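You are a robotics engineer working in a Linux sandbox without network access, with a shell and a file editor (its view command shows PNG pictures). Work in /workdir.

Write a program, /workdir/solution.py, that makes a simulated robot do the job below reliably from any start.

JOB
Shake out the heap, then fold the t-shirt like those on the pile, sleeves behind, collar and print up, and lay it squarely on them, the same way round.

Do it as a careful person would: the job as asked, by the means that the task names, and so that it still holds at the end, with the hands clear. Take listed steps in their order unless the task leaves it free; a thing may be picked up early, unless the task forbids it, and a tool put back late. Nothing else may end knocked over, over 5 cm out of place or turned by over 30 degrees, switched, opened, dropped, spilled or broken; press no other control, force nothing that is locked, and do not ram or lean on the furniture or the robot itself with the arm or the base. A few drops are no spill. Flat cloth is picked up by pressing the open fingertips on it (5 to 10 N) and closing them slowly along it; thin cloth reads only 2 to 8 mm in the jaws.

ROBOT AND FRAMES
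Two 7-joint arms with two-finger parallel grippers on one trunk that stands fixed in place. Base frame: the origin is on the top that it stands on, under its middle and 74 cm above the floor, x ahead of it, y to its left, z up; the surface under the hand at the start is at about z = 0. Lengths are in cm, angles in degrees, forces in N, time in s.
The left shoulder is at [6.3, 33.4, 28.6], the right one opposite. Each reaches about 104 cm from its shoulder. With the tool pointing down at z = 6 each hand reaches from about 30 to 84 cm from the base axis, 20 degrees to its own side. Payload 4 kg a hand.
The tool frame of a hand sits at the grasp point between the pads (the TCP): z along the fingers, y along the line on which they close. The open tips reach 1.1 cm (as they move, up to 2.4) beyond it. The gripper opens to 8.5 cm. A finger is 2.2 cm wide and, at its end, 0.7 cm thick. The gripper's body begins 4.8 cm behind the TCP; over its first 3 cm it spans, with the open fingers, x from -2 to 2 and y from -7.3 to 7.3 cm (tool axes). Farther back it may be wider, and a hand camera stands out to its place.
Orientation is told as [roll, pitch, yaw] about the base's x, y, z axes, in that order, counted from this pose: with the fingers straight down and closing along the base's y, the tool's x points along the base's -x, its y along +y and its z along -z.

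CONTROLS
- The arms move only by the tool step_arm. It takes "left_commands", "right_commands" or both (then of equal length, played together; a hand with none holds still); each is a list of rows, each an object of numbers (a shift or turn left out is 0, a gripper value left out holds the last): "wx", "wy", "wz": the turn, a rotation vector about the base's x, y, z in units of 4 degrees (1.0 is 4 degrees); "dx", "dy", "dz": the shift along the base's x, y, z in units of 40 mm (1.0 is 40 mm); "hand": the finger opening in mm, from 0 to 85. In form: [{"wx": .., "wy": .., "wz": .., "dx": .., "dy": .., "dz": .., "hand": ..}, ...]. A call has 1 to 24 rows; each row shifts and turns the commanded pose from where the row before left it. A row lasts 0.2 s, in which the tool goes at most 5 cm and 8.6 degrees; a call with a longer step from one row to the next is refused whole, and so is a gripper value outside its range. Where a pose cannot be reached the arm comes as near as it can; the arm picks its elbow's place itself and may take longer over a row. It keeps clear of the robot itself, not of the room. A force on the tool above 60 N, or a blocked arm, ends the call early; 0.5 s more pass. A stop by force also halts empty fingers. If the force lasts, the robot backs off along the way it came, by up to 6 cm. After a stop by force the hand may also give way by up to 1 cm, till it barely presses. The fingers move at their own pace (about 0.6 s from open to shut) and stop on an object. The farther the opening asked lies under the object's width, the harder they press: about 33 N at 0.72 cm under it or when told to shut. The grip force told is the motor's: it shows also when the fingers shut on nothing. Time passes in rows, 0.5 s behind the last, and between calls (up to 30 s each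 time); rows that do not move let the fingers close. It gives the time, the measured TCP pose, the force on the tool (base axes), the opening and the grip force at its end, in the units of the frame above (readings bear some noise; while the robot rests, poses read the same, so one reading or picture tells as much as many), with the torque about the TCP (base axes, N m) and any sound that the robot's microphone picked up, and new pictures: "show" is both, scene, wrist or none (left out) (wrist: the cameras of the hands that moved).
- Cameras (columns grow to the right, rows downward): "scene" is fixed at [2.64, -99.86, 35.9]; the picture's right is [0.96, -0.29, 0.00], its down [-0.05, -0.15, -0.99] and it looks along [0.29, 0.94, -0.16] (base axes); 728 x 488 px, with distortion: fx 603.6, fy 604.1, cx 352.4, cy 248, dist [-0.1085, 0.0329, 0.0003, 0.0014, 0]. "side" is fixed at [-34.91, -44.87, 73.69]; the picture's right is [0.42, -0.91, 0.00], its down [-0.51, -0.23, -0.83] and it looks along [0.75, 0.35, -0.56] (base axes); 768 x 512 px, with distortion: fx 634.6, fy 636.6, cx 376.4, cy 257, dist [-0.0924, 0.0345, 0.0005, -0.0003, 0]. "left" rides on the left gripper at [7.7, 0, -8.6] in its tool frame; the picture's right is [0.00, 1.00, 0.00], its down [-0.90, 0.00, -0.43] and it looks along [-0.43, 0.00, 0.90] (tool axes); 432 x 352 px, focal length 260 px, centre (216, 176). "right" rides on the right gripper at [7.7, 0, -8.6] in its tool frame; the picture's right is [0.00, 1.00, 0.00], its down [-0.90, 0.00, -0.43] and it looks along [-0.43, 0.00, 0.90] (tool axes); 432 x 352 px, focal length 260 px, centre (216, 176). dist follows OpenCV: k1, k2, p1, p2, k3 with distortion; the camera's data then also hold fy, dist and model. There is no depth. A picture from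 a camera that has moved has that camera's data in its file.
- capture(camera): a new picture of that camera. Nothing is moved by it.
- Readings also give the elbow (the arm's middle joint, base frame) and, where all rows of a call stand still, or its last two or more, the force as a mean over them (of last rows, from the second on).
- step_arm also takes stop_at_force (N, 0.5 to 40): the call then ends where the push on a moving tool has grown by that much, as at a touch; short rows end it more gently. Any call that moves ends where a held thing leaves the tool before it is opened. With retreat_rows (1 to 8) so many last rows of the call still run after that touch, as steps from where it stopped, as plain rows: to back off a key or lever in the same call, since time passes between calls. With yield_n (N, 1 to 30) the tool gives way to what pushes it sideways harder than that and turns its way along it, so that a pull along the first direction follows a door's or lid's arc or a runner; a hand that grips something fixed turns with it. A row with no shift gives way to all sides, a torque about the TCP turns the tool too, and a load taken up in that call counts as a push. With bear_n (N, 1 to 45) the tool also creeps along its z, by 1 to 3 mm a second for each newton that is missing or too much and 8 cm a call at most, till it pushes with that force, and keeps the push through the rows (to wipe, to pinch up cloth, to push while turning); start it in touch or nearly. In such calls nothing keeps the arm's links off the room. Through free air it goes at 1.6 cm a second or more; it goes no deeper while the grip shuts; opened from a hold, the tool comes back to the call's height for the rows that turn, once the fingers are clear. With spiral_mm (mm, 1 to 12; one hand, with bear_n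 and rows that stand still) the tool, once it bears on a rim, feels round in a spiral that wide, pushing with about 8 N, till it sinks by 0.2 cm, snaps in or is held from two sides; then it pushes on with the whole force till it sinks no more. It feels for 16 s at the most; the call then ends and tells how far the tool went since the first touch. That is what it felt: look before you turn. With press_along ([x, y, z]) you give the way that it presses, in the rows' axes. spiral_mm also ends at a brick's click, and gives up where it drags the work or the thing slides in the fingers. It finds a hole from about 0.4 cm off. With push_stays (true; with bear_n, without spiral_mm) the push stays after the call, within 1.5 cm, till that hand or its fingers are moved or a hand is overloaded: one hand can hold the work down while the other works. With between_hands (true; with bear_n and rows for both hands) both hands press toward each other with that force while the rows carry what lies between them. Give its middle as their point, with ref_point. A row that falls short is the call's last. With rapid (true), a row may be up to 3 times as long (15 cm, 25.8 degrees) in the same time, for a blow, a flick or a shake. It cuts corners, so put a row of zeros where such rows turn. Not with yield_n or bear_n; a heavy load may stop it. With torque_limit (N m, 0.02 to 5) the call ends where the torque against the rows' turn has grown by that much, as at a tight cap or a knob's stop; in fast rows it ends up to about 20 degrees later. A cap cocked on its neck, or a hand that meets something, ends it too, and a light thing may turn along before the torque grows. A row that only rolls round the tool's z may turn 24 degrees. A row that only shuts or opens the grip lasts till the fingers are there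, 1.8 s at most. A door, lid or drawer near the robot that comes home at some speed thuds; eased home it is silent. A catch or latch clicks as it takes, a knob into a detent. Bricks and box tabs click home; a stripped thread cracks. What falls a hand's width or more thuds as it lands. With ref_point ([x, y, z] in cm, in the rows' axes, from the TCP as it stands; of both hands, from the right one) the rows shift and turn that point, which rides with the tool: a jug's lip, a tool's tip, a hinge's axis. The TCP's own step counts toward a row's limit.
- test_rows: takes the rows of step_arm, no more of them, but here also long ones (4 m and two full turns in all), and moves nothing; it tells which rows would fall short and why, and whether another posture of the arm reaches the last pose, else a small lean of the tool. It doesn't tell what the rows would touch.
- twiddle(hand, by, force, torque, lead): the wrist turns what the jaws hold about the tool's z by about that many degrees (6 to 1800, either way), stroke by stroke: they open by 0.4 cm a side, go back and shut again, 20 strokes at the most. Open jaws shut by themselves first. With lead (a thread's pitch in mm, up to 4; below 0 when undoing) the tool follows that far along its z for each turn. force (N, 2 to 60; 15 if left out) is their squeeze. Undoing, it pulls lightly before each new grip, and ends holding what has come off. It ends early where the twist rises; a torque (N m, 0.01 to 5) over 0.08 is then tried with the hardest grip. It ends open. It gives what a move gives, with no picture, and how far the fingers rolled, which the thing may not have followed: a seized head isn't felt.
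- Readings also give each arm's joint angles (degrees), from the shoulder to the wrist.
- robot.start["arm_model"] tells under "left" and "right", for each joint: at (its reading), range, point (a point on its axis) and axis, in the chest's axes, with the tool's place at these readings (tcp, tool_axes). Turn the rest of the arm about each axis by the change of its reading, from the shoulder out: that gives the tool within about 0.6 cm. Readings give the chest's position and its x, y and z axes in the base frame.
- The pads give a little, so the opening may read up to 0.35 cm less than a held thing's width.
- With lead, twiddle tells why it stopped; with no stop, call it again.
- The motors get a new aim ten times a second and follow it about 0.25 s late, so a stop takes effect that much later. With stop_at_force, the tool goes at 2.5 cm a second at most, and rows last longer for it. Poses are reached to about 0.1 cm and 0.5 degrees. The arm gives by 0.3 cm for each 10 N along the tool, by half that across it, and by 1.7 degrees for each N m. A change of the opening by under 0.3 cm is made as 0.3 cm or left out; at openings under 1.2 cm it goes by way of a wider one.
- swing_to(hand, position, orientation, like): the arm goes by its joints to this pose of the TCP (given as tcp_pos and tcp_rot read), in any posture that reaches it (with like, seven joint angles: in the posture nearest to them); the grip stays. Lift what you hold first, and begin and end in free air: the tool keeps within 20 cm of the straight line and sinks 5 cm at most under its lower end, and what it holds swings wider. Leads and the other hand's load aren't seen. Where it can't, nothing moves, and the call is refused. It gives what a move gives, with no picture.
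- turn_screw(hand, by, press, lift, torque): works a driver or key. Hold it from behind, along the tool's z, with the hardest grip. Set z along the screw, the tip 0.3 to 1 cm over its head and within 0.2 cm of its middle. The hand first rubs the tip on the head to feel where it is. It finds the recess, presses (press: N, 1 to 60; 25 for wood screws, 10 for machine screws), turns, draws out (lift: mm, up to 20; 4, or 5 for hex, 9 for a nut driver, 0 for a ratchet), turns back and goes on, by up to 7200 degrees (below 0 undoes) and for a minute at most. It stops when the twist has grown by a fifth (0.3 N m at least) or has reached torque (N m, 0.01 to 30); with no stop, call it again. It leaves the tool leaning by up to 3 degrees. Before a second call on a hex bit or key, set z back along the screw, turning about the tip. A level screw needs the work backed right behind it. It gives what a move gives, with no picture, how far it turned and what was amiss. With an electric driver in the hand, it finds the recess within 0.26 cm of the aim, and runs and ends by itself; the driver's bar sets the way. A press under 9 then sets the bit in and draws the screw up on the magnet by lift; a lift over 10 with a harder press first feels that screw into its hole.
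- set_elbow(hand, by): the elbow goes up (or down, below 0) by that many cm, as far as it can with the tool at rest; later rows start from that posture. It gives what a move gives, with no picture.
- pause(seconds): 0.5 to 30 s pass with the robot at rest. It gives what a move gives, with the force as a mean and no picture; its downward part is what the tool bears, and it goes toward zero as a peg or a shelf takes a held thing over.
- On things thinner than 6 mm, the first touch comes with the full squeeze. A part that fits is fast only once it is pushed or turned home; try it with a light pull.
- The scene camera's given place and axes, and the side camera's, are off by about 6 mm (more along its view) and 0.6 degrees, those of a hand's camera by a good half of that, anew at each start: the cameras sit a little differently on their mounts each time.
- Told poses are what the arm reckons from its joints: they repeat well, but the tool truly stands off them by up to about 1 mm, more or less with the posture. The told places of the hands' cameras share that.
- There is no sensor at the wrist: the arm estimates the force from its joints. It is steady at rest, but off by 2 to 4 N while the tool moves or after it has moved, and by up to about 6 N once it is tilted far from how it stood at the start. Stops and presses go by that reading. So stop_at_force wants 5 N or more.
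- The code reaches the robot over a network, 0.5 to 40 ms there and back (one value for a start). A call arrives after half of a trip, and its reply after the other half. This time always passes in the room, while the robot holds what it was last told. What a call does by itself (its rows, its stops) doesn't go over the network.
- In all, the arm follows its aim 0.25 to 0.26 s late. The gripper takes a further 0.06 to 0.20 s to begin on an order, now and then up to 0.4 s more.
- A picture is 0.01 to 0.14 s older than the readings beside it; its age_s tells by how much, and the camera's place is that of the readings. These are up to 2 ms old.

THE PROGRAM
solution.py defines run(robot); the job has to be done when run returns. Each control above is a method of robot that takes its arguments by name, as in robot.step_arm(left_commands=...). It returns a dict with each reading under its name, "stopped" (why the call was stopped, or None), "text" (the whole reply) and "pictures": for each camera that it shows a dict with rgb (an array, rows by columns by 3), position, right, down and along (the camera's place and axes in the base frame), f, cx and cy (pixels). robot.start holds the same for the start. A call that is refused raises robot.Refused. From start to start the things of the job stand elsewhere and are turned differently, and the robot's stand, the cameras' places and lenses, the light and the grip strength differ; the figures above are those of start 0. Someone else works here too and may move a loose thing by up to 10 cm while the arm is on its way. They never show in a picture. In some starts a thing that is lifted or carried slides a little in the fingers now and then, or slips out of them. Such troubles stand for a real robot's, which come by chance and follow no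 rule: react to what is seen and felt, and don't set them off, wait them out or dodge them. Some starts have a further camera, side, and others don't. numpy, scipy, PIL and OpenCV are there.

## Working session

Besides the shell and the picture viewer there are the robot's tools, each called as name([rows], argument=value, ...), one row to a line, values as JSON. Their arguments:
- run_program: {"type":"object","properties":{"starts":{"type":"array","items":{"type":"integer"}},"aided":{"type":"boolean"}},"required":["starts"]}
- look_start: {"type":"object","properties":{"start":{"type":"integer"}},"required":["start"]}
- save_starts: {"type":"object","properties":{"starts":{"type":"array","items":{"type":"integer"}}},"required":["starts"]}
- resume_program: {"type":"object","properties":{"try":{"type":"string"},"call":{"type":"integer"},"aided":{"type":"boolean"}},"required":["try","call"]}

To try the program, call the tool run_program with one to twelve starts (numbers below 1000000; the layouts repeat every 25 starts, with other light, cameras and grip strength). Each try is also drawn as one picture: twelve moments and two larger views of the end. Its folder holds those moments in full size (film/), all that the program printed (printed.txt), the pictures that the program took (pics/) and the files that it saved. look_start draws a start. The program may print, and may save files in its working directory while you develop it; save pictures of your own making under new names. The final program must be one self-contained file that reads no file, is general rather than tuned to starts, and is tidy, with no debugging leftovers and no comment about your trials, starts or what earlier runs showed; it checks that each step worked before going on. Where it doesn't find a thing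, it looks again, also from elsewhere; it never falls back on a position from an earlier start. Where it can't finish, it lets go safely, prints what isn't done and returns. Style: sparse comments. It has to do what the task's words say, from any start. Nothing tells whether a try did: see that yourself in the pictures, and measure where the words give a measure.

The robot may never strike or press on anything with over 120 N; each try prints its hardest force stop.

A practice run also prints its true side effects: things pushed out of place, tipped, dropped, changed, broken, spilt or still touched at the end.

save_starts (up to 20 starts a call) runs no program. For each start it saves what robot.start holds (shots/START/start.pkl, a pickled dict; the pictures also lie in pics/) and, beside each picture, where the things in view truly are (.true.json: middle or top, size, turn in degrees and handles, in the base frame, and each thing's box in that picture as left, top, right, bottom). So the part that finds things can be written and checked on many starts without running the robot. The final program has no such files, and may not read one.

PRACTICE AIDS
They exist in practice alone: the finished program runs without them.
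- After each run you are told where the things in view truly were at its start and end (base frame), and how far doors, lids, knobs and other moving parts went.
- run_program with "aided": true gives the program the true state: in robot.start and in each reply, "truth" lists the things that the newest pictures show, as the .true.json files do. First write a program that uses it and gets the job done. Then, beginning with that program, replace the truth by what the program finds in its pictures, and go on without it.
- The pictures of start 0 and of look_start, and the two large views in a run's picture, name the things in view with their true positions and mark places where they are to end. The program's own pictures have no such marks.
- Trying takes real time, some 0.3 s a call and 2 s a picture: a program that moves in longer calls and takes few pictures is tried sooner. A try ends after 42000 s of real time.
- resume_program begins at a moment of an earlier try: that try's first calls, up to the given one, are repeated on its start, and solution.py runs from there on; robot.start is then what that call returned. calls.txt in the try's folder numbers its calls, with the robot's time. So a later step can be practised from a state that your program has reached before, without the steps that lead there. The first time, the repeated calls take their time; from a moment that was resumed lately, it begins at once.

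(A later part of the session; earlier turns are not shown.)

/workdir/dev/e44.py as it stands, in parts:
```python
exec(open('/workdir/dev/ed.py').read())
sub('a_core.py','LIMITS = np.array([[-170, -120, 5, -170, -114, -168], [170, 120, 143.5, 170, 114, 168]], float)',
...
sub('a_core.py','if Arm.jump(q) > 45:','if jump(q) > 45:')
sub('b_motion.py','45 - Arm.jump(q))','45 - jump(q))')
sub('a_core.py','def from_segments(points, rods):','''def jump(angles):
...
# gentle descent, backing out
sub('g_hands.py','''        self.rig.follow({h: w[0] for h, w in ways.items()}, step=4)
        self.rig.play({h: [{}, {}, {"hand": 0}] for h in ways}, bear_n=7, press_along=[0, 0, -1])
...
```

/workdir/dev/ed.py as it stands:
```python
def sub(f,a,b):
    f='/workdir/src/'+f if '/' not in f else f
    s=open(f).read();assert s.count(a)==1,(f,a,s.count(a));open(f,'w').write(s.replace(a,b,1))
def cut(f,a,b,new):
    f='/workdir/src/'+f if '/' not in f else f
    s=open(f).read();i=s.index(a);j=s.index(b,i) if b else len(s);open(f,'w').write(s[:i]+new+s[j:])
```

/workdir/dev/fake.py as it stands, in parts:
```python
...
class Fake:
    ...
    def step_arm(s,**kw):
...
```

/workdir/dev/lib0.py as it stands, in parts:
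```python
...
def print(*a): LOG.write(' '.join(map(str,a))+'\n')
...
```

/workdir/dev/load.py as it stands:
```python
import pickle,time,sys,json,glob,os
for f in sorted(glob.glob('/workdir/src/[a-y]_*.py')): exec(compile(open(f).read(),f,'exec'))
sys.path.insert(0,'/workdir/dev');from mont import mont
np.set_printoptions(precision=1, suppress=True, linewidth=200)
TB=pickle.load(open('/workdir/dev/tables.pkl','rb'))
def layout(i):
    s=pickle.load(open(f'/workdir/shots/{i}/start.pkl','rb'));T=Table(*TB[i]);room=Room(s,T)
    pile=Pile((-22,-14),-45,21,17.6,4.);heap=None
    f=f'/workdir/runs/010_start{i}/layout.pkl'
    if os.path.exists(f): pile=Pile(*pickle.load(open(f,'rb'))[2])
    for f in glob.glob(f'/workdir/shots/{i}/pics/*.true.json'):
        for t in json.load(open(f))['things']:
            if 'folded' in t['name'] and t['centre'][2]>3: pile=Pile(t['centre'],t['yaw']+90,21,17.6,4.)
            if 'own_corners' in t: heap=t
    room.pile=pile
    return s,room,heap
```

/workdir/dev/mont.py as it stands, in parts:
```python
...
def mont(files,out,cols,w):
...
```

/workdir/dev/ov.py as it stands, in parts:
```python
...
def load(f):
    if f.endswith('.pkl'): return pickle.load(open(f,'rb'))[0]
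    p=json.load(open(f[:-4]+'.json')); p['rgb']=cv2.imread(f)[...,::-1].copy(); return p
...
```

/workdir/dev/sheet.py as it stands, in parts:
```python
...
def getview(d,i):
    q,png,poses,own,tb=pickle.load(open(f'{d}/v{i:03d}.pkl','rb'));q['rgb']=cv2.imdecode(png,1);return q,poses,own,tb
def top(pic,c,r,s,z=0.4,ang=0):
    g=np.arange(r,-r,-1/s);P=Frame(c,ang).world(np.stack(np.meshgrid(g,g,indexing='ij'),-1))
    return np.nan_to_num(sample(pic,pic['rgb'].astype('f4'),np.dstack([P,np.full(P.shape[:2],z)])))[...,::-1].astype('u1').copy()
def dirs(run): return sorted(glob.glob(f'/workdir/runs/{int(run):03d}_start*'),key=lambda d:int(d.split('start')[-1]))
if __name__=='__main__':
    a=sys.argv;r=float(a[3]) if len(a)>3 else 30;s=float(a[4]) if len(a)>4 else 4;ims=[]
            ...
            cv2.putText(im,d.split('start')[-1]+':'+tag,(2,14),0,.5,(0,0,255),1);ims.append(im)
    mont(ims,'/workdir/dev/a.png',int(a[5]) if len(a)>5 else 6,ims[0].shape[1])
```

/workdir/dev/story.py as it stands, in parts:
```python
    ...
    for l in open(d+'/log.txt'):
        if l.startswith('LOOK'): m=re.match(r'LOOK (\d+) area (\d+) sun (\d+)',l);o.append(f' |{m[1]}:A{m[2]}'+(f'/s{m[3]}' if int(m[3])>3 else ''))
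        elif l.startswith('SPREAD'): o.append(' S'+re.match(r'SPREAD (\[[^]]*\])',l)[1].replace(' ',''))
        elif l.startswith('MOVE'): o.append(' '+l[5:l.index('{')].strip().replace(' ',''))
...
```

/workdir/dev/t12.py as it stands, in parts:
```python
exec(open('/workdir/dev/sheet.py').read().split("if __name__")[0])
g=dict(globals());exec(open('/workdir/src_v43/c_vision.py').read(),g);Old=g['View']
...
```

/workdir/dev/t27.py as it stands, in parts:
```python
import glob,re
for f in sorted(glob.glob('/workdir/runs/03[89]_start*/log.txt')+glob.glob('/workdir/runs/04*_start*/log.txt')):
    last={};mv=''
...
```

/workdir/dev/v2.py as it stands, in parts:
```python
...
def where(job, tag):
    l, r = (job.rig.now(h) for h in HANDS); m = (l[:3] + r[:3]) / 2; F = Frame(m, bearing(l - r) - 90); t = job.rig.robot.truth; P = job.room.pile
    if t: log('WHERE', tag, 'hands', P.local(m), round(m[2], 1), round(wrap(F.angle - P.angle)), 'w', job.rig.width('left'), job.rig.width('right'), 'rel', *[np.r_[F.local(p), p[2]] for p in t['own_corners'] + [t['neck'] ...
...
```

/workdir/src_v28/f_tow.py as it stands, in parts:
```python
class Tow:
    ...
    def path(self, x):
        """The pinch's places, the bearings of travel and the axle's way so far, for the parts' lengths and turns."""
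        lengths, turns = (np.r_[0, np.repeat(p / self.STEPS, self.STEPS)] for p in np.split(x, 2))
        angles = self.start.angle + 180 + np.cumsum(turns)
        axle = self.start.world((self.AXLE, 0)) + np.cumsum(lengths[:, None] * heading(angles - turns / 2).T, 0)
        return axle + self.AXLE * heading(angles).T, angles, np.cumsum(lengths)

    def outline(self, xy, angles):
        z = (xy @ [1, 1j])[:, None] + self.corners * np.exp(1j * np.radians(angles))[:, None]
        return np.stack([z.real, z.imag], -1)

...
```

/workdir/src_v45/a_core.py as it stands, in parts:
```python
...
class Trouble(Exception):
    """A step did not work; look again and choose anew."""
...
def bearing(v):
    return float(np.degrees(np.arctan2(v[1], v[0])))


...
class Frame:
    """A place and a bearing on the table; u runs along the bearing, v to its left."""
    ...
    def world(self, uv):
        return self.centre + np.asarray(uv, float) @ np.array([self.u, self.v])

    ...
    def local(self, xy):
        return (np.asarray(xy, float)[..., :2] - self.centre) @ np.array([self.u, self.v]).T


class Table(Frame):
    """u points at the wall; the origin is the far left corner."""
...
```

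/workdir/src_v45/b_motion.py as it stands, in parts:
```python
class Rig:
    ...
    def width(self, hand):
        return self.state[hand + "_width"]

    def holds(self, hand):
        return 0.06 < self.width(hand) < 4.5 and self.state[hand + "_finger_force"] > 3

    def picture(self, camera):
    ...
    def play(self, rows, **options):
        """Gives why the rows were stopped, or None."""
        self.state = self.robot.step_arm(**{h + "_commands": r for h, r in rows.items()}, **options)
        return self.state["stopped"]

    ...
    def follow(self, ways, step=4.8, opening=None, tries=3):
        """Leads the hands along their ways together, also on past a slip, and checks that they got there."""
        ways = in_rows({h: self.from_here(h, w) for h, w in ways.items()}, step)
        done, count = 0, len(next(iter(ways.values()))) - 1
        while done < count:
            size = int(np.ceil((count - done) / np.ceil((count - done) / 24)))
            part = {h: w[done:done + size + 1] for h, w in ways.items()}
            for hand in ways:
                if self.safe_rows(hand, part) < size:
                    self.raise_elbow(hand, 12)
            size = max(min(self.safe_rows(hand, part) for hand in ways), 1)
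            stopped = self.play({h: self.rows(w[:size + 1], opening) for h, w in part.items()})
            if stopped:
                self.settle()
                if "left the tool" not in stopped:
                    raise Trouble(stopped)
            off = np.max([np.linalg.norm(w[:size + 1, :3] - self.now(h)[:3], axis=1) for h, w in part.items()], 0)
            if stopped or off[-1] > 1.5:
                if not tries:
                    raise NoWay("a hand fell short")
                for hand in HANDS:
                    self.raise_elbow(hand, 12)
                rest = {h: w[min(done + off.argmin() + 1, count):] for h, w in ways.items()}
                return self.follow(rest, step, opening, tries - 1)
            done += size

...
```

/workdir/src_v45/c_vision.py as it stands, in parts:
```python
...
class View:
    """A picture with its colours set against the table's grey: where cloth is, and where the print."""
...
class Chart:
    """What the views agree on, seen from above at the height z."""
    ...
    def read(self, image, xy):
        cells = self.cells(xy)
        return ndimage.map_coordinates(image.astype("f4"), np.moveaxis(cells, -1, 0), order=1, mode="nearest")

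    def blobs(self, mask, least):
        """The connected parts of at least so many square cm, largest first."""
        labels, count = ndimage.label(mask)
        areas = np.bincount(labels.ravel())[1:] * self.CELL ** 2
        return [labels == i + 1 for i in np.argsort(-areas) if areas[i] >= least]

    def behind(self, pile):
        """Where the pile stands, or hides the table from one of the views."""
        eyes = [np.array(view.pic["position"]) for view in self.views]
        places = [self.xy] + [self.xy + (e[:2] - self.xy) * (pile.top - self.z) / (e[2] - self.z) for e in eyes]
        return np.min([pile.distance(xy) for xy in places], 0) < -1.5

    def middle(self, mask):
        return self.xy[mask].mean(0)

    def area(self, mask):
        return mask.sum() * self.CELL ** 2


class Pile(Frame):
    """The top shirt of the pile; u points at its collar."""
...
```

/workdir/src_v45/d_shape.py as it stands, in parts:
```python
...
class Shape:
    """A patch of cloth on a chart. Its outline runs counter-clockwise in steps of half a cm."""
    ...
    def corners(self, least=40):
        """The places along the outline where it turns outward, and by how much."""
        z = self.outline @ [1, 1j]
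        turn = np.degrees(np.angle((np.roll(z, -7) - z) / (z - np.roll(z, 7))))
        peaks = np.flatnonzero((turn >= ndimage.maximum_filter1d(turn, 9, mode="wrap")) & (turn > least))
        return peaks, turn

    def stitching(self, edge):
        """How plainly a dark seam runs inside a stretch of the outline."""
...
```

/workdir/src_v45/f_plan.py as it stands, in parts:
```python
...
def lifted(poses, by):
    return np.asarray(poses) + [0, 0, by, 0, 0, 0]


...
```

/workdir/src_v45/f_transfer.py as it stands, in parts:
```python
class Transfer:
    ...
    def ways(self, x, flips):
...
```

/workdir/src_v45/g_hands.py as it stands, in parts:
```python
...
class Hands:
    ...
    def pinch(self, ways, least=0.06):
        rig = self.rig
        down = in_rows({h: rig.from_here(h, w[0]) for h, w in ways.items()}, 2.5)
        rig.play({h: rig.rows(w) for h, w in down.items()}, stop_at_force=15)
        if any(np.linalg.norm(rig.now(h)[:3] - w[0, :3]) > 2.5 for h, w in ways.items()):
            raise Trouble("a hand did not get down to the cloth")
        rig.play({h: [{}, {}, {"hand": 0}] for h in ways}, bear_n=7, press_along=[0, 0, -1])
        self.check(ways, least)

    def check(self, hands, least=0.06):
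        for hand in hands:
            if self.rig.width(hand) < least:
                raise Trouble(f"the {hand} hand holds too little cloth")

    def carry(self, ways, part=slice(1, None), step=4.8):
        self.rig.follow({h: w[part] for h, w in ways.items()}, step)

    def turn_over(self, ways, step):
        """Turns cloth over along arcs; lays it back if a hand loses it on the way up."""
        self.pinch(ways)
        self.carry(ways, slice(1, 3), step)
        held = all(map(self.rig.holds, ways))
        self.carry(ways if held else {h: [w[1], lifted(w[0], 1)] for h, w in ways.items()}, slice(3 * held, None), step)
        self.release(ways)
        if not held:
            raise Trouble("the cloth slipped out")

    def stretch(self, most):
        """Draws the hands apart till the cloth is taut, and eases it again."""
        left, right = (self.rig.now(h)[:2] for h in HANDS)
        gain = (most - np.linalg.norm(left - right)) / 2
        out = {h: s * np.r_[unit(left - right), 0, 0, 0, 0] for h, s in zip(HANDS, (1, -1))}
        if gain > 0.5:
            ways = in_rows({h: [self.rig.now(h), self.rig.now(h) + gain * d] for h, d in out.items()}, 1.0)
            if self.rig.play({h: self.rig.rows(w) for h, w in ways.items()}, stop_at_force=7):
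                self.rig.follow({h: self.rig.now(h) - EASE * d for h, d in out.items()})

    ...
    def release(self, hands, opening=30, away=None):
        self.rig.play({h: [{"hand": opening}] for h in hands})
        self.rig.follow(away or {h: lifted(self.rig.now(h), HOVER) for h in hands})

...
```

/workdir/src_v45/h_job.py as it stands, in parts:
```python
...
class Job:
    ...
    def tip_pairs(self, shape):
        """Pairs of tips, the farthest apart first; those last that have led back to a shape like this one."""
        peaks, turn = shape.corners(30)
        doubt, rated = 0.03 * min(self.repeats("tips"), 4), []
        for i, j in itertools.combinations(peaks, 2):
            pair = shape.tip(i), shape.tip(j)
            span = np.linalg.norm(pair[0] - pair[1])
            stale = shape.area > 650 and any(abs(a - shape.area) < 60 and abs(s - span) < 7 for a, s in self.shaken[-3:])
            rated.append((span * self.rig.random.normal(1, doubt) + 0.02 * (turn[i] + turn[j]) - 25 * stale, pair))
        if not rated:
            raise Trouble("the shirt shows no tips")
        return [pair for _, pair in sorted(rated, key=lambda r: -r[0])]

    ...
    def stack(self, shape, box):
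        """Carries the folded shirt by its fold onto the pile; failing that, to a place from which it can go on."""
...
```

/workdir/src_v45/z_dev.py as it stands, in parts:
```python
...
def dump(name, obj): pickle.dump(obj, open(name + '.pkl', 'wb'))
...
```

```bash
cd /workdir && python3 - <<'E'
exec(open('dev/ed.py').read())
sub('g_hands.py','''press_along=[0, 0, -1])
        self.check(ways, least)
''','''press_along=[0, 0, -1])
        stalled = [h for h in ways if rig.squeeze(h) < 15]
        if stalled:  # jaws that have stalled on the cloth take a new order to squeeze it
            rig.play({h: [{"hand": 3.1}, {"hand": 0}] for h in stalled})
        self.check(ways, least)
''')
sub('b_motion.py','''    def holds(self, hand):
        return 0.06 < self.width(hand) < 4.5 and self.state[hand + "_finger_force"] > 3
''','''    def squeeze(self, hand):
        return self.state[hand + "_finger_force"]

    def holds(self, hand):
        return 0.06 < self.width(hand) < 4.5 and self.squeeze(hand) > 1.5
''')
cut('g_hands.py','''        self.carry(ways, slice(1, 3), step)
        held''','''    def stretch''','''        for k in (1, 2):
            self.carry(ways, slice(k, k + 1), step)
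            if not all(map(self.rig.holds, ways)):
                self.carry({h: [*w[k - 1:0:-1], lifted(w[0], 1)] for h, w in ways.items()}, slice(None), step)
                self.release(ways)
                raise Trouble("the cloth slipped out")
        self.carry(ways, slice(3, None), step)
        self.release(ways)

''')
E
sed -n 30,52p src/g_hands.py
cat > solution.py <<'E'
def run(robot):
    def show(tag, r):
        print(tag, r['t'], [(r[h+'_tcp_pos'][2], r[h+'_force'][2], r[h+'_width'], r[h+'_finger_force']) for h in ('left','right')], r['stopped'])
    def both(rows, **k): return robot.step_arm(left_commands=rows, right_commands=rows, **k)
    show('firm', both([{'hand': 3.1}, {'hand': 0}]))
    show('lift', both([{'dz': 1}]*3))
E
```

```text
            if self.rig.width(hand) < least:
                raise Trouble(f"the {hand} hand holds too little cloth")

    def carry(self, ways, part=slice(1, None), step=4.8):
        self.rig.follow({h: w[part] for h, w in ways.items()}, step)

    def turn_over(self, ways, step):
        """Turns cloth over along arcs; lays it back if a hand loses it on the way up."""
        self.pinch(ways)
        for k in (1, 2):
            self.carry(ways, slice(k, k + 1), step)
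            if not all(map(self.rig.holds, ways)):
                self.carry({h: [*w[k - 1:0:-1], lifted(w[0], 1)] for h, w in ways.items()}, slice(None), step)
                self.release(ways)
                raise Trouble("the cloth slipped out")
        self.carry(ways, slice(3, None), step)
        self.release(ways)

    def stretch(self, most):
        """Draws the hands apart till the cloth is taut, and eases it again."""
        left, right = (self.rig.now(h)[:2] for h in HANDS)
        gain = (most - np.linalg.norm(left - right)) / 2
        out = {h: s * np.r_[unit(left - right), 0, 0, 0, 0] for h, s in zip(HANDS, (1, -1))}
```

resume_program(try="039_start617", call=31)

```text
start 617: the program ran to its end; ended at 78 s after 2 calls; force stops 0; side effects: sun tee is still touched; picture: runs/047_start617/film.png
truly, at the start (base frame, cm): rumpled teal t-shirt middle [19.7, -21.1, 3.2], its own corners (two of the hem, then the upper outer ends) [[13.8, -26.4, 0.1], [19.0, -21.3, 0.1], [29.7, -25.9, 0.1], [10.7, -18.5, 0.1]], the middle of its top edge [27.8, -17.8, 0.5], 21% lying open; folded teal t-shirt middle [42.3, -55.2, 3.6], turned -69.0 degrees; folded teal t-shirt middle [41.6, -54.7, 1.5], turned -72.0 degrees; shirt board middle [42.0, -55.0, 0.3], turned -70.0 degrees
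truly, at the end (base frame, cm): rumpled teal t-shirt middle [19.1, -22.3, 7.0], its own corners (two of the hem, then the upper outer ends) [[13.7, -26.5, 0.2], [19.9, -21.9, 0.1], [29.7, -25.6, 12.7], [10.8, -19.0, 11.8]], the middle of its top edge [24.0, -18.5, 0.2], 17% lying open; folded teal t-shirt middle [42.3, -55.2, 3.6], turned -69.0 degrees; folded teal t-shirt middle [41.6, -54.7, 1.5], turned -72.0 degrees; shirt board middle [42.0, -55.0, 0.3], turned -70.0 degrees
firm 76.5 [(2.95, 0.6, 0.56, 22.8), (2.91, 2.4, 0.4, 30.9)] None
lift 77.8 [(14.49, -0.5, 0.56, 22.7), (14.71, 0.5, 0.4, 30.5)] None
```

```bash
cd /workdir && cat > dev/data.py <<'E'
# builds dev/looks.pkl: unfolding looks with truth, move and outcome
exec(open('/workdir/dev/sheet.py').read().split("if __name__")[0])
import re
D=[]
for run in (28,39,41,43,44,45)+tuple(map(int,sys.argv[1:])):
    for d in dirs(run):
        L=[];cur=None
        for l in open(d+'/log.txt'):
            if l.startswith('LOOK'): m=re.match(r'LOOK (\d+) area (\d+) sun (\d+)',l);cur=dict(d=d,n=int(m[1]),area=int(m[2]),sun=int(m[3]),spread=None,move=None,trouble=False,lost=False);L.append(cur)
            elif cur is None: continue
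            elif l.startswith('SPREAD'): cur['spread']=re.match(r'SPREAD (\[[^]]*\])',l)[1]
            elif l.startswith('MOVE') and not cur['move']: cur['move']=l[5:l.index('{')].strip();cur['grips']=np.array([v[0][:2] for v in eval(l[l.index('{'):]).values()])
            elif l.startswith('TROUBLE'): cur['trouble']=True
            elif 'left the tool' in l: cur['lost']=True
        for c in L:
            i,t,_=pickle.load(open(f"{d}/look_{c['n']}.pkl",'rb'));c['truth']=t
            s=pickle.load(open(f"{d}/shape_{c['n']}.pkl",'rb'));c['outline'],c['views']=s[0],s[1]
        for k,c in enumerate(L):
            c['next']=L[k+1] if k+1<len(L) else None
            c['togo']=next((j for j,e in enumerate(L[k:]) if (e['move'] or '').startswith('side')),None)
            c['prev']=L[k-1]['move'] if k else None
        D+=L
pickle.dump(D,open('/workdir/dev/looks.pkl','wb'));print(len(D))
E
python3 dev/data.py; cat > dev/t28.py <<'E'
exec(open('/workdir/dev/load.py').read())
D=pickle.load(open('/workdir/dev/looks.pkl','rb'))
def ident(t,p):
    P=np.array(t['own_corners']+[t['neck']])[:,:2];d=np.linalg.norm(P-p,axis=1)-[0,0,2,2,3]
    near=[k for k in np.argsort(d) if d[k]<4.5]
    return near[0] if near else 5
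def pairname(t,g):
    a,b=sorted(ident(t,p) for p in g);n='HHCCN-'
    return n[a]+n[b]+(('s' if a==b-2 else 'o') if n[a]+n[b]=='HC' else '1' if a==b<5 else '')
if __name__=='__main__':
  from collections import defaultdict
  T=defaultdict(list)
  for c in D:
    if c['move'] in('tips','hem') and c['truth'] and c['next'] and not c['trouble'] and not c['lost'] and len(c['grips'])==2:
        T[c['move'],pairname(c['truth'],c['grips']),'first' if c['n']<3 else 'later'].append((c['next']['area'],c['next']['spread']=='[]',c['togo'] if c['togo'] is not None else 12,np.linalg.norm(c['grips'][0]-c['grips'][1])))
  for k in sorted(T):
    R=np.array(T[k],float);print(k,len(R),'area',np.percentile(R[:,0],[10,50,90]).round(),'flat %.2f'%R[:,1].mean(),'togo %.1f'%np.minimum(R[:,2],12).mean(),'span',np.percentile(R[:,3],[10,50,90]).round())
E
python3 dev/t28.py
```

```text
888
('hem', '--', 'later') 10 area [ 581.  996. 1069.] flat 0.00 togo 11.5 span [26. 28. 30.]
('hem', 'C-', 'later') 1 area [761. 761. 761.] flat 0.00 togo 8.0 span [26. 26. 26.]
('hem', 'CC', 'first') 2 area [861. 864. 866.] flat 0.00 togo 3.5 span [31. 32. 32.]
('hem', 'H-', 'later') 3 area [ 726. 1037. 1046.] flat 0.00 togo 9.7 span [25. 26. 30.]
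('hem', 'HCo', 'later') 8 area [1060. 1278. 1370.] flat 0.00 togo 7.2 span [27. 28. 29.]
('hem', 'HCs', 'later') 2 area [671. 704. 737.] flat 0.00 togo 8.0 span [28. 28. 28.]
('hem', 'HH', 'first') 59 area [1366. 1409. 1453.] flat 1.00 togo 1.0 span [28. 29. 30.]
('hem', 'HH', 'later') 59 area [1169. 1318. 1431.] flat 0.56 togo 4.1 span [24. 27. 29.]
('tips', '--', 'later') 20 area [532. 577. 679.] flat 0.00 togo 11.7 span [26. 42. 43.]
('tips', 'C-', 'later') 7 area [696. 847. 990.] flat 0.00 togo 9.7 span [30. 37. 38.]
('tips', 'CC', 'first') 77 area [ 734.  946. 1003.] flat 0.00 togo 2.9 span [20. 20. 40.]
('tips', 'CC', 'later') 30 area [ 467.  975. 1109.] flat 0.00 togo 4.4 span [33. 41. 44.]
('tips', 'H-', 'later') 19 area [551. 633. 767.] flat 0.00 togo 9.6 span [24. 28. 36.]
('tips', 'HCo', 'later') 5 area [1083. 1218. 1245.] flat 0.00 togo 6.4 span [30. 31. 32.]
('tips', 'HCs', 'first') 3 area [833. 887. 901.] flat 0.00 togo 3.7 span [40. 41. 44.]
('tips', 'HCs', 'later') 37 area [616. 774. 926.] flat 0.00 togo 8.4 span [29. 43. 45.]
('tips', 'HN', 'later') 29 area [ 706.  823. 1034.] flat 0.00 togo 9.0 span [34. 40. 43.]
('tips', 'N-', 'later') 11 area [661. 712. 915.] flat 0.00 togo 8.8 span [28. 35. 38.]
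```

```bash
cd /workdir && cat > dev/t29.py <<'E'
exec(open('/workdir/dev/t28.py').read().split("if __name__")[0])
from collections import Counter
C=Counter();miss=[]
for c in D:
    if c['n']>=3 and c['move'] in('tips','hem','draw','lift') and c['truth']:
        P=np.array(c['truth']['own_corners']);on=[np.linalg.norm(c['outline']-p[:2],axis=1).min()<2.5 for p in P]
        hh=on[0] and on[1];cc=on[2] and on[3];dh=np.linalg.norm(P[0,:2]-P[1,:2]);dc=np.linalg.norm(P[2,:2]-P[3,:2])
        chosen=pairname(c['truth'],c['grips']) if len(c['grips'])==2 else 'one'
        key=('HH%d'%(min(dh//8*8,24)) if hh else '-', 'CC%d'%(min(dc//12*12,24)) if cc else '-')
        C[key+(chosen in('HH','CC'),)]+=1
        if hh and dh>12 and chosen not in('HH','CC'): miss.append((c['d'][-12:-9],c['d'][-3:],c['n'],round(dh),c['area'],chosen))
for k in sorted(C): print(k,C[k])
print(len(miss),miss)
pickle.dump(miss,open('/workdir/dev/miss.pkl','wb'))
E
python3 dev/t29.py | cut -c1-3000
```

```text
('-', '-', False) 56
('-', '-', True) 1
('-', 'CC12', False) 1
('-', 'CC24', False) 26
('-', 'CC24', True) 17
('HH0', '-', False) 18
('HH0', 'CC12', False) 1
('HH16', '-', False) 17
('HH16', '-', True) 6
('HH16', 'CC0', False) 1
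('HH16', 'CC12', False) 15
('HH16', 'CC12', True) 2
('HH16', 'CC24', False) 14
('HH16', 'CC24', True) 8
('HH24', '-', False) 15
('HH24', '-', True) 31
('HH24', 'CC12', False) 3
('HH24', 'CC12', True) 4
('HH24', 'CC24', False) 4
('HH24', 'CC24', True) 30
('HH8', '-', False) 16
('HH8', 'CC12', False) 3
('HH8', 'CC24', False) 2
('HH8', 'CC24', True) 1
86 [('028', '228', 6, 21, 663, 'HCo'), ('028', '228', 7, 22, 1301, 'HCs'), ('041', '625', 10, 26, 1228, 'HCs'), ('041', '627', 9, 26, 687, 'HN'), ('041', '627', 10, 22, 783, 'one'), ('041', '627', 11, 23, 792, 'HCs'), ('041', '627', 15, 30, 1272, 'HCs'), ('041', '628', 9, 26, 669, 'HN'), ('041', '628', 16, 12, 365, 'H-'), ('041', '628', 18, 16, 574, 'H-'), ('041', '628', 19, 23, 533, 'H-'), ('041', '632', 8, 25, 667, 'HCo'), ('041', '632', 9, 27, 749, 'HCs'), ('041', '632', 10, 27, 772, 'HCs'), ('041', '632', 11, 27, 770, 'HCs'), ('041', '632', 14, 23, 348, 'one'), ('041', '633', 11, 13, 684, 'HN'), ('041', '633', 15, 21, 1030, 'HN'), ('041', '633', 16, 17, 989, 'HN'), ('041', '633', 17, 18, 853, 'HN'), ('041', '635', 9, 28, 1287, 'HCs'), ('041', '635', 11, 28, 853, 'HCs'), ('041', '635', 12, 27, 846, 'HCs'), ('041', '636', 7, 29, 675, 'HCo'), ('041', '638', 7, 17, 386, 'H-'), ('041', '643', 10, 17, 382, 'H-'), ('041', '644', 8, 22, 612, 'H-'), ('041', '644', 9, 22, 648, 'HCs'), ('041', '644', 11, 24, 736, 'HCs'), ('041', '644', 12, 24, 738, 'HCs'), ('041', '644', 13, 24, 585, 'HN'), ('041', '644', 14, 24, 1009, 'HN'), ('041', '644', 17, 25, 654, 'HN'), ('041', '649', 16, 22, 535, 'HN'), ('043', '700', 10, 26, 749, 'HCo'), ('043', '700', 11, 27, 1395, 'HN'), ('043', '700', 22, 28, 404, 'HN'), ('043', '700', 23, 25, 1052, 'HN'), ('043', '702', 11, 17, 1048, 'H-'), ('043', '702', 12, 17, 1037, '--'), ('043', '702', 13, 18, 1016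, 'N-'), ('043', '702', 14, 20, 710, 'HN'), ('043', '702', 15, 21, 708, 'HN'), ('043', '709', 8, 26, 708, 'HCo'), ('043', '709', 9, 21, 1328, 'HN'), ('043', '709', 10, 22, 835, 'HCs'), ('043', '709', 28, 15, 615, 'HCs'), ('043', '709', 29, 22, 489, 'HCs'), ('043', '709', 30, 17, 638, 'HCs'), ('043', '709', 31, 19, 496, 'C-'), ('043', '709', 32, 19, 761, 'HCs'), ('043', '709', 33, 22, 785, 'HCo'), ('043', '709', 44, 23, 567, 'HCs'), ('043', '709', 45, 26, 717, 'HCo'), ('043', '710', 21, 16, 640, 'HCo'), ('043', '714', 25, 12, 603, '--'), ('043', '714', 27, 12, 614, '--'), ('043', '714', 29, 13, 574, '--'), ('043', '714', 31, 13, 578, 'H-'), ('043', '714', 32, 23, 590, 'H-'), ('044', '810', 3, 15, 974, 'HN'), ('045', '826', 8, 20, 674, 'one'), ('045', '826', 9, 14, 576, 'one'), ('045', '826', 10, 12, 570, 'HN'), ('045', '826', 11, 23, 788, 'one'), ('045', '826', 12, 22, 837, 'HCs'), ('045', '826', 13, 25, 605, 'one'), ('045', '826', 14, 17, 532, 'one'), ('045', '826', 15, 14, 525, 'one'), ('045', '829', 6, 16, 665, 'HCo'), ('045', '833', 9, 17, 791, 'HCs'), ('045', '833', 19, 15, 1010, 'N-'), ('045', '833', 20, 21, 1127, 'HN'), ('045', '840', 7, 17, 778, 'HN'), ('045', '843', 7, 18, 770, 'HN'), ('045', '843', 8, 22, 736, 'H-'), ('045', '843', 9, 23, 633, 'HN'), ('045', '843', 10, 22, 683, 'HN'), ('045', '843', 11, 22, 690, 'HN'), ('045', '843', 12, 22, 743, 'HCo'), ('045', '843', 13, 19, 1114, 'HN'), ('045', '843', 14, 15, 481, 'N-'), ('045', '843', 15, 12, 727, 'C-'), ('045', '843', 17, 14, 444, 'HN'), ('045', '843', 20, 17, 4
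```

```bash
cd /workdir && cat > dev/show.py <<'E'
# show(list of looks) -> dev/a.png
exec(open('/workdir/dev/sheet.py').read().split("if __name__")[0])
def show(cs,r=32,s=4.4,cols=6,marks=None,out='/workdir/dev/a.png'):
    ims=[]
    for k,c in enumerate(cs):
        cen=c['outline'].mean(0);im=top(getview(c['d'],c['views'][0])[0],cen,r,s);F=Frame(cen,0)
        im=np.clip(im*(205/max(np.percentile(im,97),1)),0,255).astype('u1');px=lambda P:((r-F.local(np.atleast_2d(P))[:,::-1])*s).astype('i4')
        t=c['truth']
        for j,p in enumerate(t.get('own_corners',[])+[t.get('neck',[0,0,0])]): cv2.circle(im,tuple(map(int,px(p[:2])[0])),2,[(0,0,255),(255,0,255),(0,255,255)][j//2],-1)
        g,name=(c['grips'],c['move']) if marks is None else marks[k]
        for p in g: cv2.circle(im,tuple(map(int,px(p)[0])),7,(255,255,255),1)
        cv2.putText(im,f"{c['d'][-3:]}:{c['n']} {name}",(2,13),0,.45,(0,0,255),1);ims.append(im)
    mont(ims,out,cols,ims[0].shape[1])
E
python3 - <<'E'
exec(open('/workdir/dev/show.py').read())
D=pickle.load(open('/workdir/dev/looks.pkl','rb'));M={(m[0],m[1],m[2]) for m in pickle.load(open('/workdir/dev/miss.pkl','rb')) if m[3]>=21 and m[0]!='045'}
cs=[c for c in D if (c['d'][-12:-9],c['d'][-3:],c['n']) in M];print(len(cs));show(cs[:36])
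E
```

```text
40
```

View /workdir/dev/a.png

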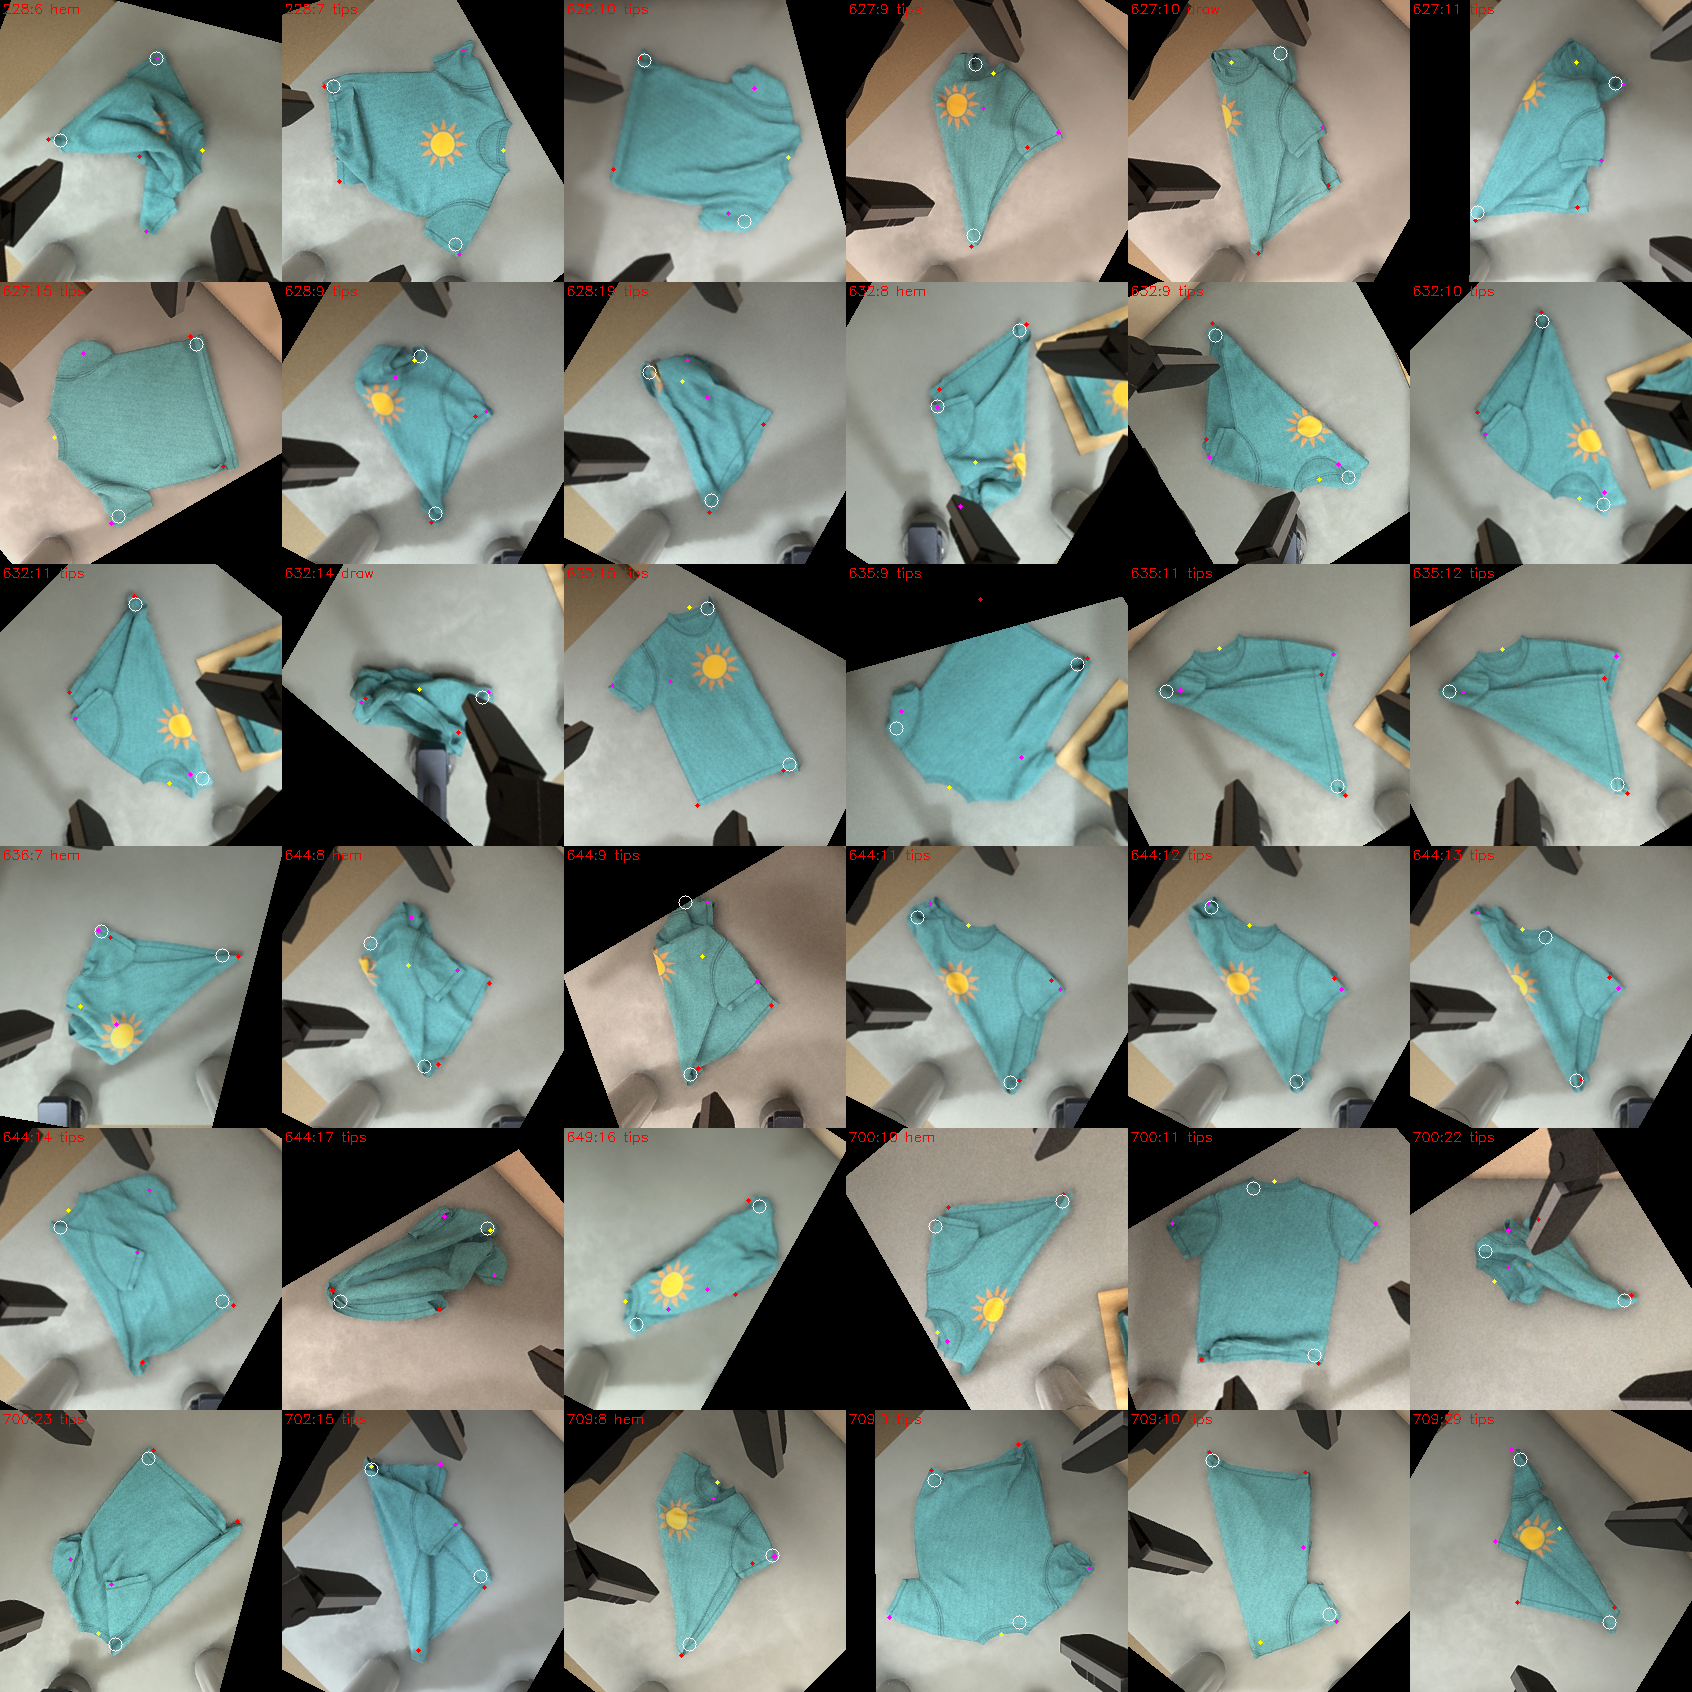

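```bash
cd /workdir && cat > dev/shapes.py <<'E'
# rebuilds the shapes of the unfolding looks -> dev/shapes/*.pkl (small crops)
exec(open('/workdir/dev/sheet.py').read().split("if __name__")[0])
D=pickle.load(open('/workdir/dev/looks.pkl','rb'));os.makedirs('/workdir/dev/shapes',exist_ok=True);rooms={}
for k,c in enumerate(D):
    if k%2!=int(sys.argv[1]) or c['move'] not in('tips','hem','draw','lift') or not c['truth']: continue
    f=f"/workdir/dev/shapes/{c['d'].split('/')[-1]}_{c['n']}.pkl"
    if os.path.exists(f): continue
    n=int(c['d'].split('start')[-1])%25
    if n not in rooms: rooms[n]=layout(n)[1]
    room=rooms[n];V=[]
    for i in c['views']:
        pic,poses,own,tb=getview(c['d'],i);room.table=Table(*tb);V.append(View(pic,room,poses,own))
    ch=Chart(V,room.table,.4);cen=c['outline'].mean(0)
    pl=pickle.load(open(c['d']+'/pile.pkl','rb'));pile=Pile(pl['centre'],pl['angle'],pl['length'],pl['width'],pl['top'])
    b=min(ch.blobs(ch.cloth&~ch.behind(pile),40),key=lambda b:np.linalg.norm(ch.middle(b)-cen))
    pickle.dump(dict(mask=np.packbits(b),shape=b.shape,sun=np.packbits(ch.sun),shade=np.where(ndimage.binary_dilation(b,iterations=8),ch.layers[...,2],np.nan).astype('f2'),tb=tb),open(f,'wb'))
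E
(python3 dev/shapes.py 0 & python3 dev/shapes.py 1; wait) 2>&1 | tail -5; ls dev/shapes | wc -l; du -sh dev/shapes; df -h /workdir | tail -1
```

```text
470
218M	dev/shapes
/dev/vda        252G  5.6G   76G   7% /
```

```bash
cd /workdir && cat > dev/sh.py <<'E'
exec(open('/workdir/dev/show.py').read())
D=pickle.load(open('/workdir/dev/looks.pkl','rb'))
def getshape(c):
    f=f"/workdir/dev/shapes/{c['d'].split('/')[-1]}_{c['n']}.pkl"
    if not os.path.exists(f): return None
    s=pickle.load(open(f,'rb'));ch=Chart.__new__(Chart);ch.table=Table(*s['tb']);ch.z=.4
    ch.xy=ch.table.world(np.stack(np.meshgrid(*(-np.arange(-4,t+4,.25) for t in TABLE_SIZE),indexing='ij'),-1))
    un=lambda b:np.unpackbits(b)[:np.prod(s['shape'])].reshape(s['shape'])>0
    ch.sun=un(s['sun']);ch.layers=np.repeat(s['shade'].astype('f4')[...,None],3,-1)
    return Shape(ch,un(s['mask']))
def idents(t,p):
    P=np.array(t['own_corners'])[:,:2];d=np.linalg.norm(P-p,axis=1);return [k for k in range(4) if d[k]<(4.2,4.2,6,6)[k]]
def label(t,g):
    A,B=(idents(t,p) for p in g);names=set()
    for a in A:
        for b in B:
            a_,b_=sorted((a,b));names.add({(0,1):'HH',(2,3):'CC',(0,3):'side',(1,2):'side',(0,2):'diag',(1,3):'diag'}.get((a_,b_),'bad'))
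    return next((n for n in('HH','side','CC','diag') if n in names),'bad')
E
cat > dev/t30.py <<'E'
exec(open('/workdir/dev/sh.py').read())
R=[]
for k,c in enumerate(D):
    if k%2!=int(sys.argv[1]): continue
    s=getshape(c)
    if s is None: continue
    peaks,turn=s.corners(30);z=s.outline@[1,1j];wide=np.degrees(np.angle((np.roll(z,-15)-z)/(z-np.roll(z,15))));N=len(z)
    hull=cv2.convexHull(s.outline.astype('f4'));sun=s.chart.middle(s.sun) if s.chart.area(s.sun)>8 else None
    for i,j in itertools.permutations(peaks,2):
        edge=np.roll(s.outline,-i,axis=0)[:(j-i)%N+1];w=np.linalg.norm(edge[-1]-edge[0])
        if len(edge)>N/2+1 or w<14: continue
        F=Frame((edge[0]+edge[-1])/2,bearing(edge[-1]-edge[0])+90);u=F.local(edge)[:,0];uv=F.local(s.outline);g=[s.tip(i),s.tip(j)]
        R.append(dict(k=k,i=i,j=j,g=g,lab=label(c['truth'],g),w=w,path=len(edge)*.5/w,out=-u.min(),inn=u.max(),st=s.stitching(edge[4:-4]),t=sorted(turn[[i,j]]),tw=sorted(wide[[i,j]]),
            deep=uv[:,0].max(),over=max(np.abs(uv[:,1]).max()-w/2,0),hull=max(cv2.pointPolygonTest(hull,tuple(map(float,p)),True) for p in edge[[0,-1]]),
            sun=min(np.linalg.norm(p-sun) for p in edge[[0,-1]]) if sun is not None else 25,area=s.area,cen=F.local(s.centre),far=sorted(np.linalg.norm(edge[[0,-1]]-s.centre,axis=1))))
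pickle.dump(R,open(f'/workdir/dev/cands{sys.argv[1]}.pkl','wb'));print(len(R))
E
(python3 dev/t30.py 0 & python3 dev/t30.py 1; wait) 2>&1 | tail -5
python3 - <<'E'
exec(open('/workdir/dev/sh.py').read())
from collections import defaultdict
T=defaultdict(list)
for c in D:
    if c['move'] in('tips','hem') and c['truth'] and c['next'] and not c['trouble'] and not c['lost'] and c['n']>=3:
        T[c['move'],label(c['truth'],c['grips'])].append((c['next']['area'],c['next']['spread']=='[]',c['togo'] if c['togo'] is not None else 12,np.linalg.norm(c['grips'][0]-c['grips'][1])))
for k in sorted(T):
    R=np.array(T[k],float);print(k,len(R),'area',np.percentile(R[:,0],[10,50,90]).round(),'flat %.2f'%R[:,1].mean(),'togo %.1f'%np.minimum(R[:,2],12).mean(),'span',np.percentile(R[:,3],[10,50,90]).round())
E
```

```text
3045
3220
('hem', 'HH') 59 area [1169. 1319. 1431.] flat 0.56 togo 4.1 span [24. 28. 29.]
('hem', 'bad') 16 area [ 585. 1005. 1086.] flat 0.00 togo 10.4 span [25. 28. 30.]
('hem', 'diag') 2 area [671. 704. 737.] flat 0.00 togo 8.0 span [28. 28. 28.]
('hem', 'side') 6 area [1196. 1278. 1362.] flat 0.00 togo 7.3 span [27. 28. 29.]
('tips', 'CC') 30 area [ 467.  975. 1109.] flat 0.00 togo 4.4 span [33. 41. 44.]
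('tips', 'bad') 87 area [559. 708. 957.] flat 0.00 togo 9.9 span [26. 36. 43.]
('tips', 'diag') 36 area [614. 788. 937.] flat 0.00 togo 8.1 span [38. 43. 45.]
('tips', 'side') 5 area [1083. 1218. 1245.] flat 0.00 togo 6.4 span [30. 31. 32.]
```

```bash
cd /workdir && cat > dev/t31.py <<'E'
exec(open('/workdir/dev/sh.py').read())
from collections import Counter,defaultdict
R=sum((pickle.load(open(f'/workdir/dev/cands{i}.pkl','rb')) for i in(0,1)),[]);G=defaultdict(list)
for r in R: G[r['k']].append(r)
V=dict(HH=1,side=.8,CC=.6,diag=.2,bad=0)
FE=dict(w=lambda r:r['w']/10,w29=lambda r:abs(r['w']-30)/10,wlow=lambda r:max(24-r['w'],0)/10,out=lambda r:min(r['out'],10)/5,inn=lambda r:min(r['inn'],10)/5,st=lambda r:min(r['st']/.04,1),st2=lambda r:min(r['st']/.1,1),
 t0=lambda r:min(r['t'][0],90)/50,t1=lambda r:min(r['t'][1],120)/50,tw0=lambda r:min(r['tw'][0],90)/50,tw1=lambda r:r['tw'][1]/50,deep=lambda r:r['deep']/10,over=lambda r:r['over']/10,hull=lambda r:min(r['hull'],3)/2,sun=lambda r:min(r['sun'],22)/10,
 cu=lambda r:r['cen'][0]/10,cv=lambda r:abs(r['cen'][1])/10,far0=lambda r:r['far'][0]/10,far1=lambda r:r['far'][1]/10,path=lambda r:min(r['path'],2))
def fit(ks,names,reg=.02):
    X=[np.array([[FE[n](r) for n in names] for r in G[k]]) for k in ks];Y=[np.array([V[r['lab']] for r in G[k]]) for k in ks]
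    def loss(w):
        L=0;g=np.zeros(len(w))
        for x,y in zip(X,Y):
            s=x@w;p=np.exp(s-s.max());p/=p.sum();e=p@y+.03;L-=np.log(e);g-=(p*(y-p@y))@x/e
        return L/len(X)+reg*w@w/10,g/len(X)+reg*w/5
    return optimize.minimize(loss,np.zeros(len(names)),jac=True).x
def pick(k,score): return max(G[k],key=score)
def report(ks,score,tag=''):
    C=Counter(pick(k,score)['lab'] for k in ks);print(tag,len(ks),'%.2f'%(sum(V[n]*c for n,c in C.items())/len(ks)),dict(C))
if __name__=='__main__':
  for lo,hi in((0,550),(550,900),(900,1100),(1100,2000)):
    ks=[k for k in G if lo<=D[k]['area']<hi and D[k]['n']>=3];print('--',lo,hi)
    C=Counter(label(D[k]['truth'],D[k]['grips']) if len(D[k]['grips'])==2 else 'one' for k in ks);print('was',dict(C))
    report(ks,lambda r:V[r['lab']],'oracle');report(ks,lambda r:r['w']+.02*sum(r['t']),'farthest')
    names=list(FE);w=fit(ks,names);report(ks,lambda r:sum(a*FE[n](r) for a,n in zip(w,names)),'fit');print({n:round(float(a),1) for n,a in zip(names,w)})
  ks=[k for k in G if D[k]['area']>550];chosen=[]
  for _ in range(9):
    def val(ns):
        w=fit(ks,ns);return np.mean([V[pick(k,lambda r:sum(a*FE[n](r) for a,n in zip(w,ns)))['lab']] for k in ks]),w
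    (v,w),n=max(((val(chosen+[n]),n) for n in FE if n not in chosen),key=lambda t:t[0][0]);chosen.append(n);print('%.3f'%v,dict(zip(chosen,w.round(1).tolist())))
E
python3 dev/t31.py
```

```text
-- 0 550
was {'one': 10, 'bad': 45, 'CC': 9, 'diag': 4, 'side': 1}
oracle 69 0.59 {'side': 28, 'HH': 14, 'diag': 2, 'bad': 18, 'CC': 7}
farthest 69 0.17 {'CC': 17, 'bad': 45, 'diag': 7}
fit 69 0.44 {'bad': 30, 'side': 26, 'HH': 7, 'diag': 2, 'CC': 4}
{'w': -1.0, 'w29': -0.6, 'wlow': 0.6, 'out': -1.8, 'inn': 2.2, 'st': -0.5, 'st2': -0.2, 't0': 2.0, 't1': 1.1, 'tw0': -0.6, 'tw1': -0.5, 'deep': 0.0, 'over': -2.0, 'hull': 1.0, 'sun': 1.8, 'cu': 0.9, 'cv': 0.9, 'far0': -2.0, 'far1': 0.7, 'path': 1.0}
-- 550 900
was {'side': 10, 'CC': 12, 'diag': 28, 'HH': 17, 'bad': 51, 'one': 7}
oracle 125 0.80 {'side': 39, 'HH': 66, 'CC': 3, 'bad': 15, 'diag': 2}
farthest 125 0.13 {'CC': 13, 'diag': 44, 'bad': 68}
fit 125 0.64 {'diag': 3, 'side': 53, 'HH': 37, 'bad': 31, 'CC': 1}
{'w': -0.5, 'w29': -2.8, 'wlow': -1.5, 'out': -1.0, 'inn': 2.2, 'st': 1.3, 'st2': 1.4, 't0': 0.2, 't1': -0.8, 'tw0': 1.1, 'tw1': -0.2, 'deep': -0.3, 'over': -0.7, 'hull': -0.5, 'sun': 1.1, 'cu': 1.4, 'cv': 0.2, 'far0': 0.2, 'far1': -0.3, 'path': 0.2}
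-- 900 1100
was {'one': 3, 'HH': 23, 'CC': 4, 'bad': 18, 'side': 2, 'diag': 2}
oracle 52 0.78 {'side': 13, 'HH': 29, 'CC': 2, 'bad': 8}
farthest 52 0.17 {'diag': 25, 'CC': 6, 'bad': 21}
fit 52 0.72 {'side': 19, 'HH': 22, 'bad': 11}
{'w': 0.4, 'w29': -3.0, 'wlow': -0.2, 'out': -2.1, 'inn': 1.4, 'st': 0.0, 'st2': 1.9, 't0': 0.2, 't1': 0.0, 'tw0': 2.3, 'tw1': -1.1, 'deep': -0.9, 'over': -0.6, 'hull': -0.7, 'sun': -0.2, 'cu': 0.3, 'cv': -0.2, 'far0': -0.1, 'far1': -0.1, 'path': -0.1}
-- 1100 2000
was {'HH': 25, 'bad': 7, 'diag': 5, 'CC': 9}
oracle 46 0.99 {'HH': 44, 'side': 2}
farthest 46 0.20 {'diag': 39, 'CC': 2, 'bad': 5}
fit 46 0.98 {'HH': 41, 'side': 5}
{'w': -0.5, 'w29': -1.6, 'wlow': -0.3, 'out': -1.1, 'inn': -1.0, 'st': 1.6, 'st2': 1.2, 't0': 1.4, 't1': 0.1, 'tw0': 2.4, 'tw1': 0.4, 'deep': 0.5, 'over': -1.0, 'hull': -0.3, 'sun': 0.6, 'cu': 1.2, 'cv': -0.8, 'far0': 1.1, 'far1': 0.0, 'path': -0.2}
0.611 {'st': 4.7}
0.661 {'st': 4.3, 'sun': 3.3}
0.696 {'st': 3.5, 'sun': 2.9, 'cu': 1.9}
0.758 {'st': 2.5, 'sun': 2.0, 'cu': 2.9, 'w29': -3.6}
0.760 {'st': 2.6, 'sun': 1.7, 'cu': 3.5, 'w29': -2.9, 'w': 1.7}
0.761 {'st': 2.6, 'sun': 1.7, 'cu': 3.6, 'w29': -2.9, 'w': 1.7, 'far1': -0.3}
0.761 {'st': 2.6, 'sun': 1.7, 'cu': 3.6, 'w29': -2.9, 'w': 1.7, 'far1': -0.3, 't1': 0.1}
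0.761 {'st': 2.6, 'sun': 1.7, 'cu': 3.6, 'w29': -2.9, 'w': 1.7, 'far1': -0.4, 't1': 0.0, 'tw1': 0.1}
0.758 {'st': 2.4, 'sun': 1.7, 'cu': 4.0, 'w29': -3.0, 'w': 1.5, 'far1': -0.3, 't1': 0.0, 'tw1': 0.1, 'deep': -0.5}
```

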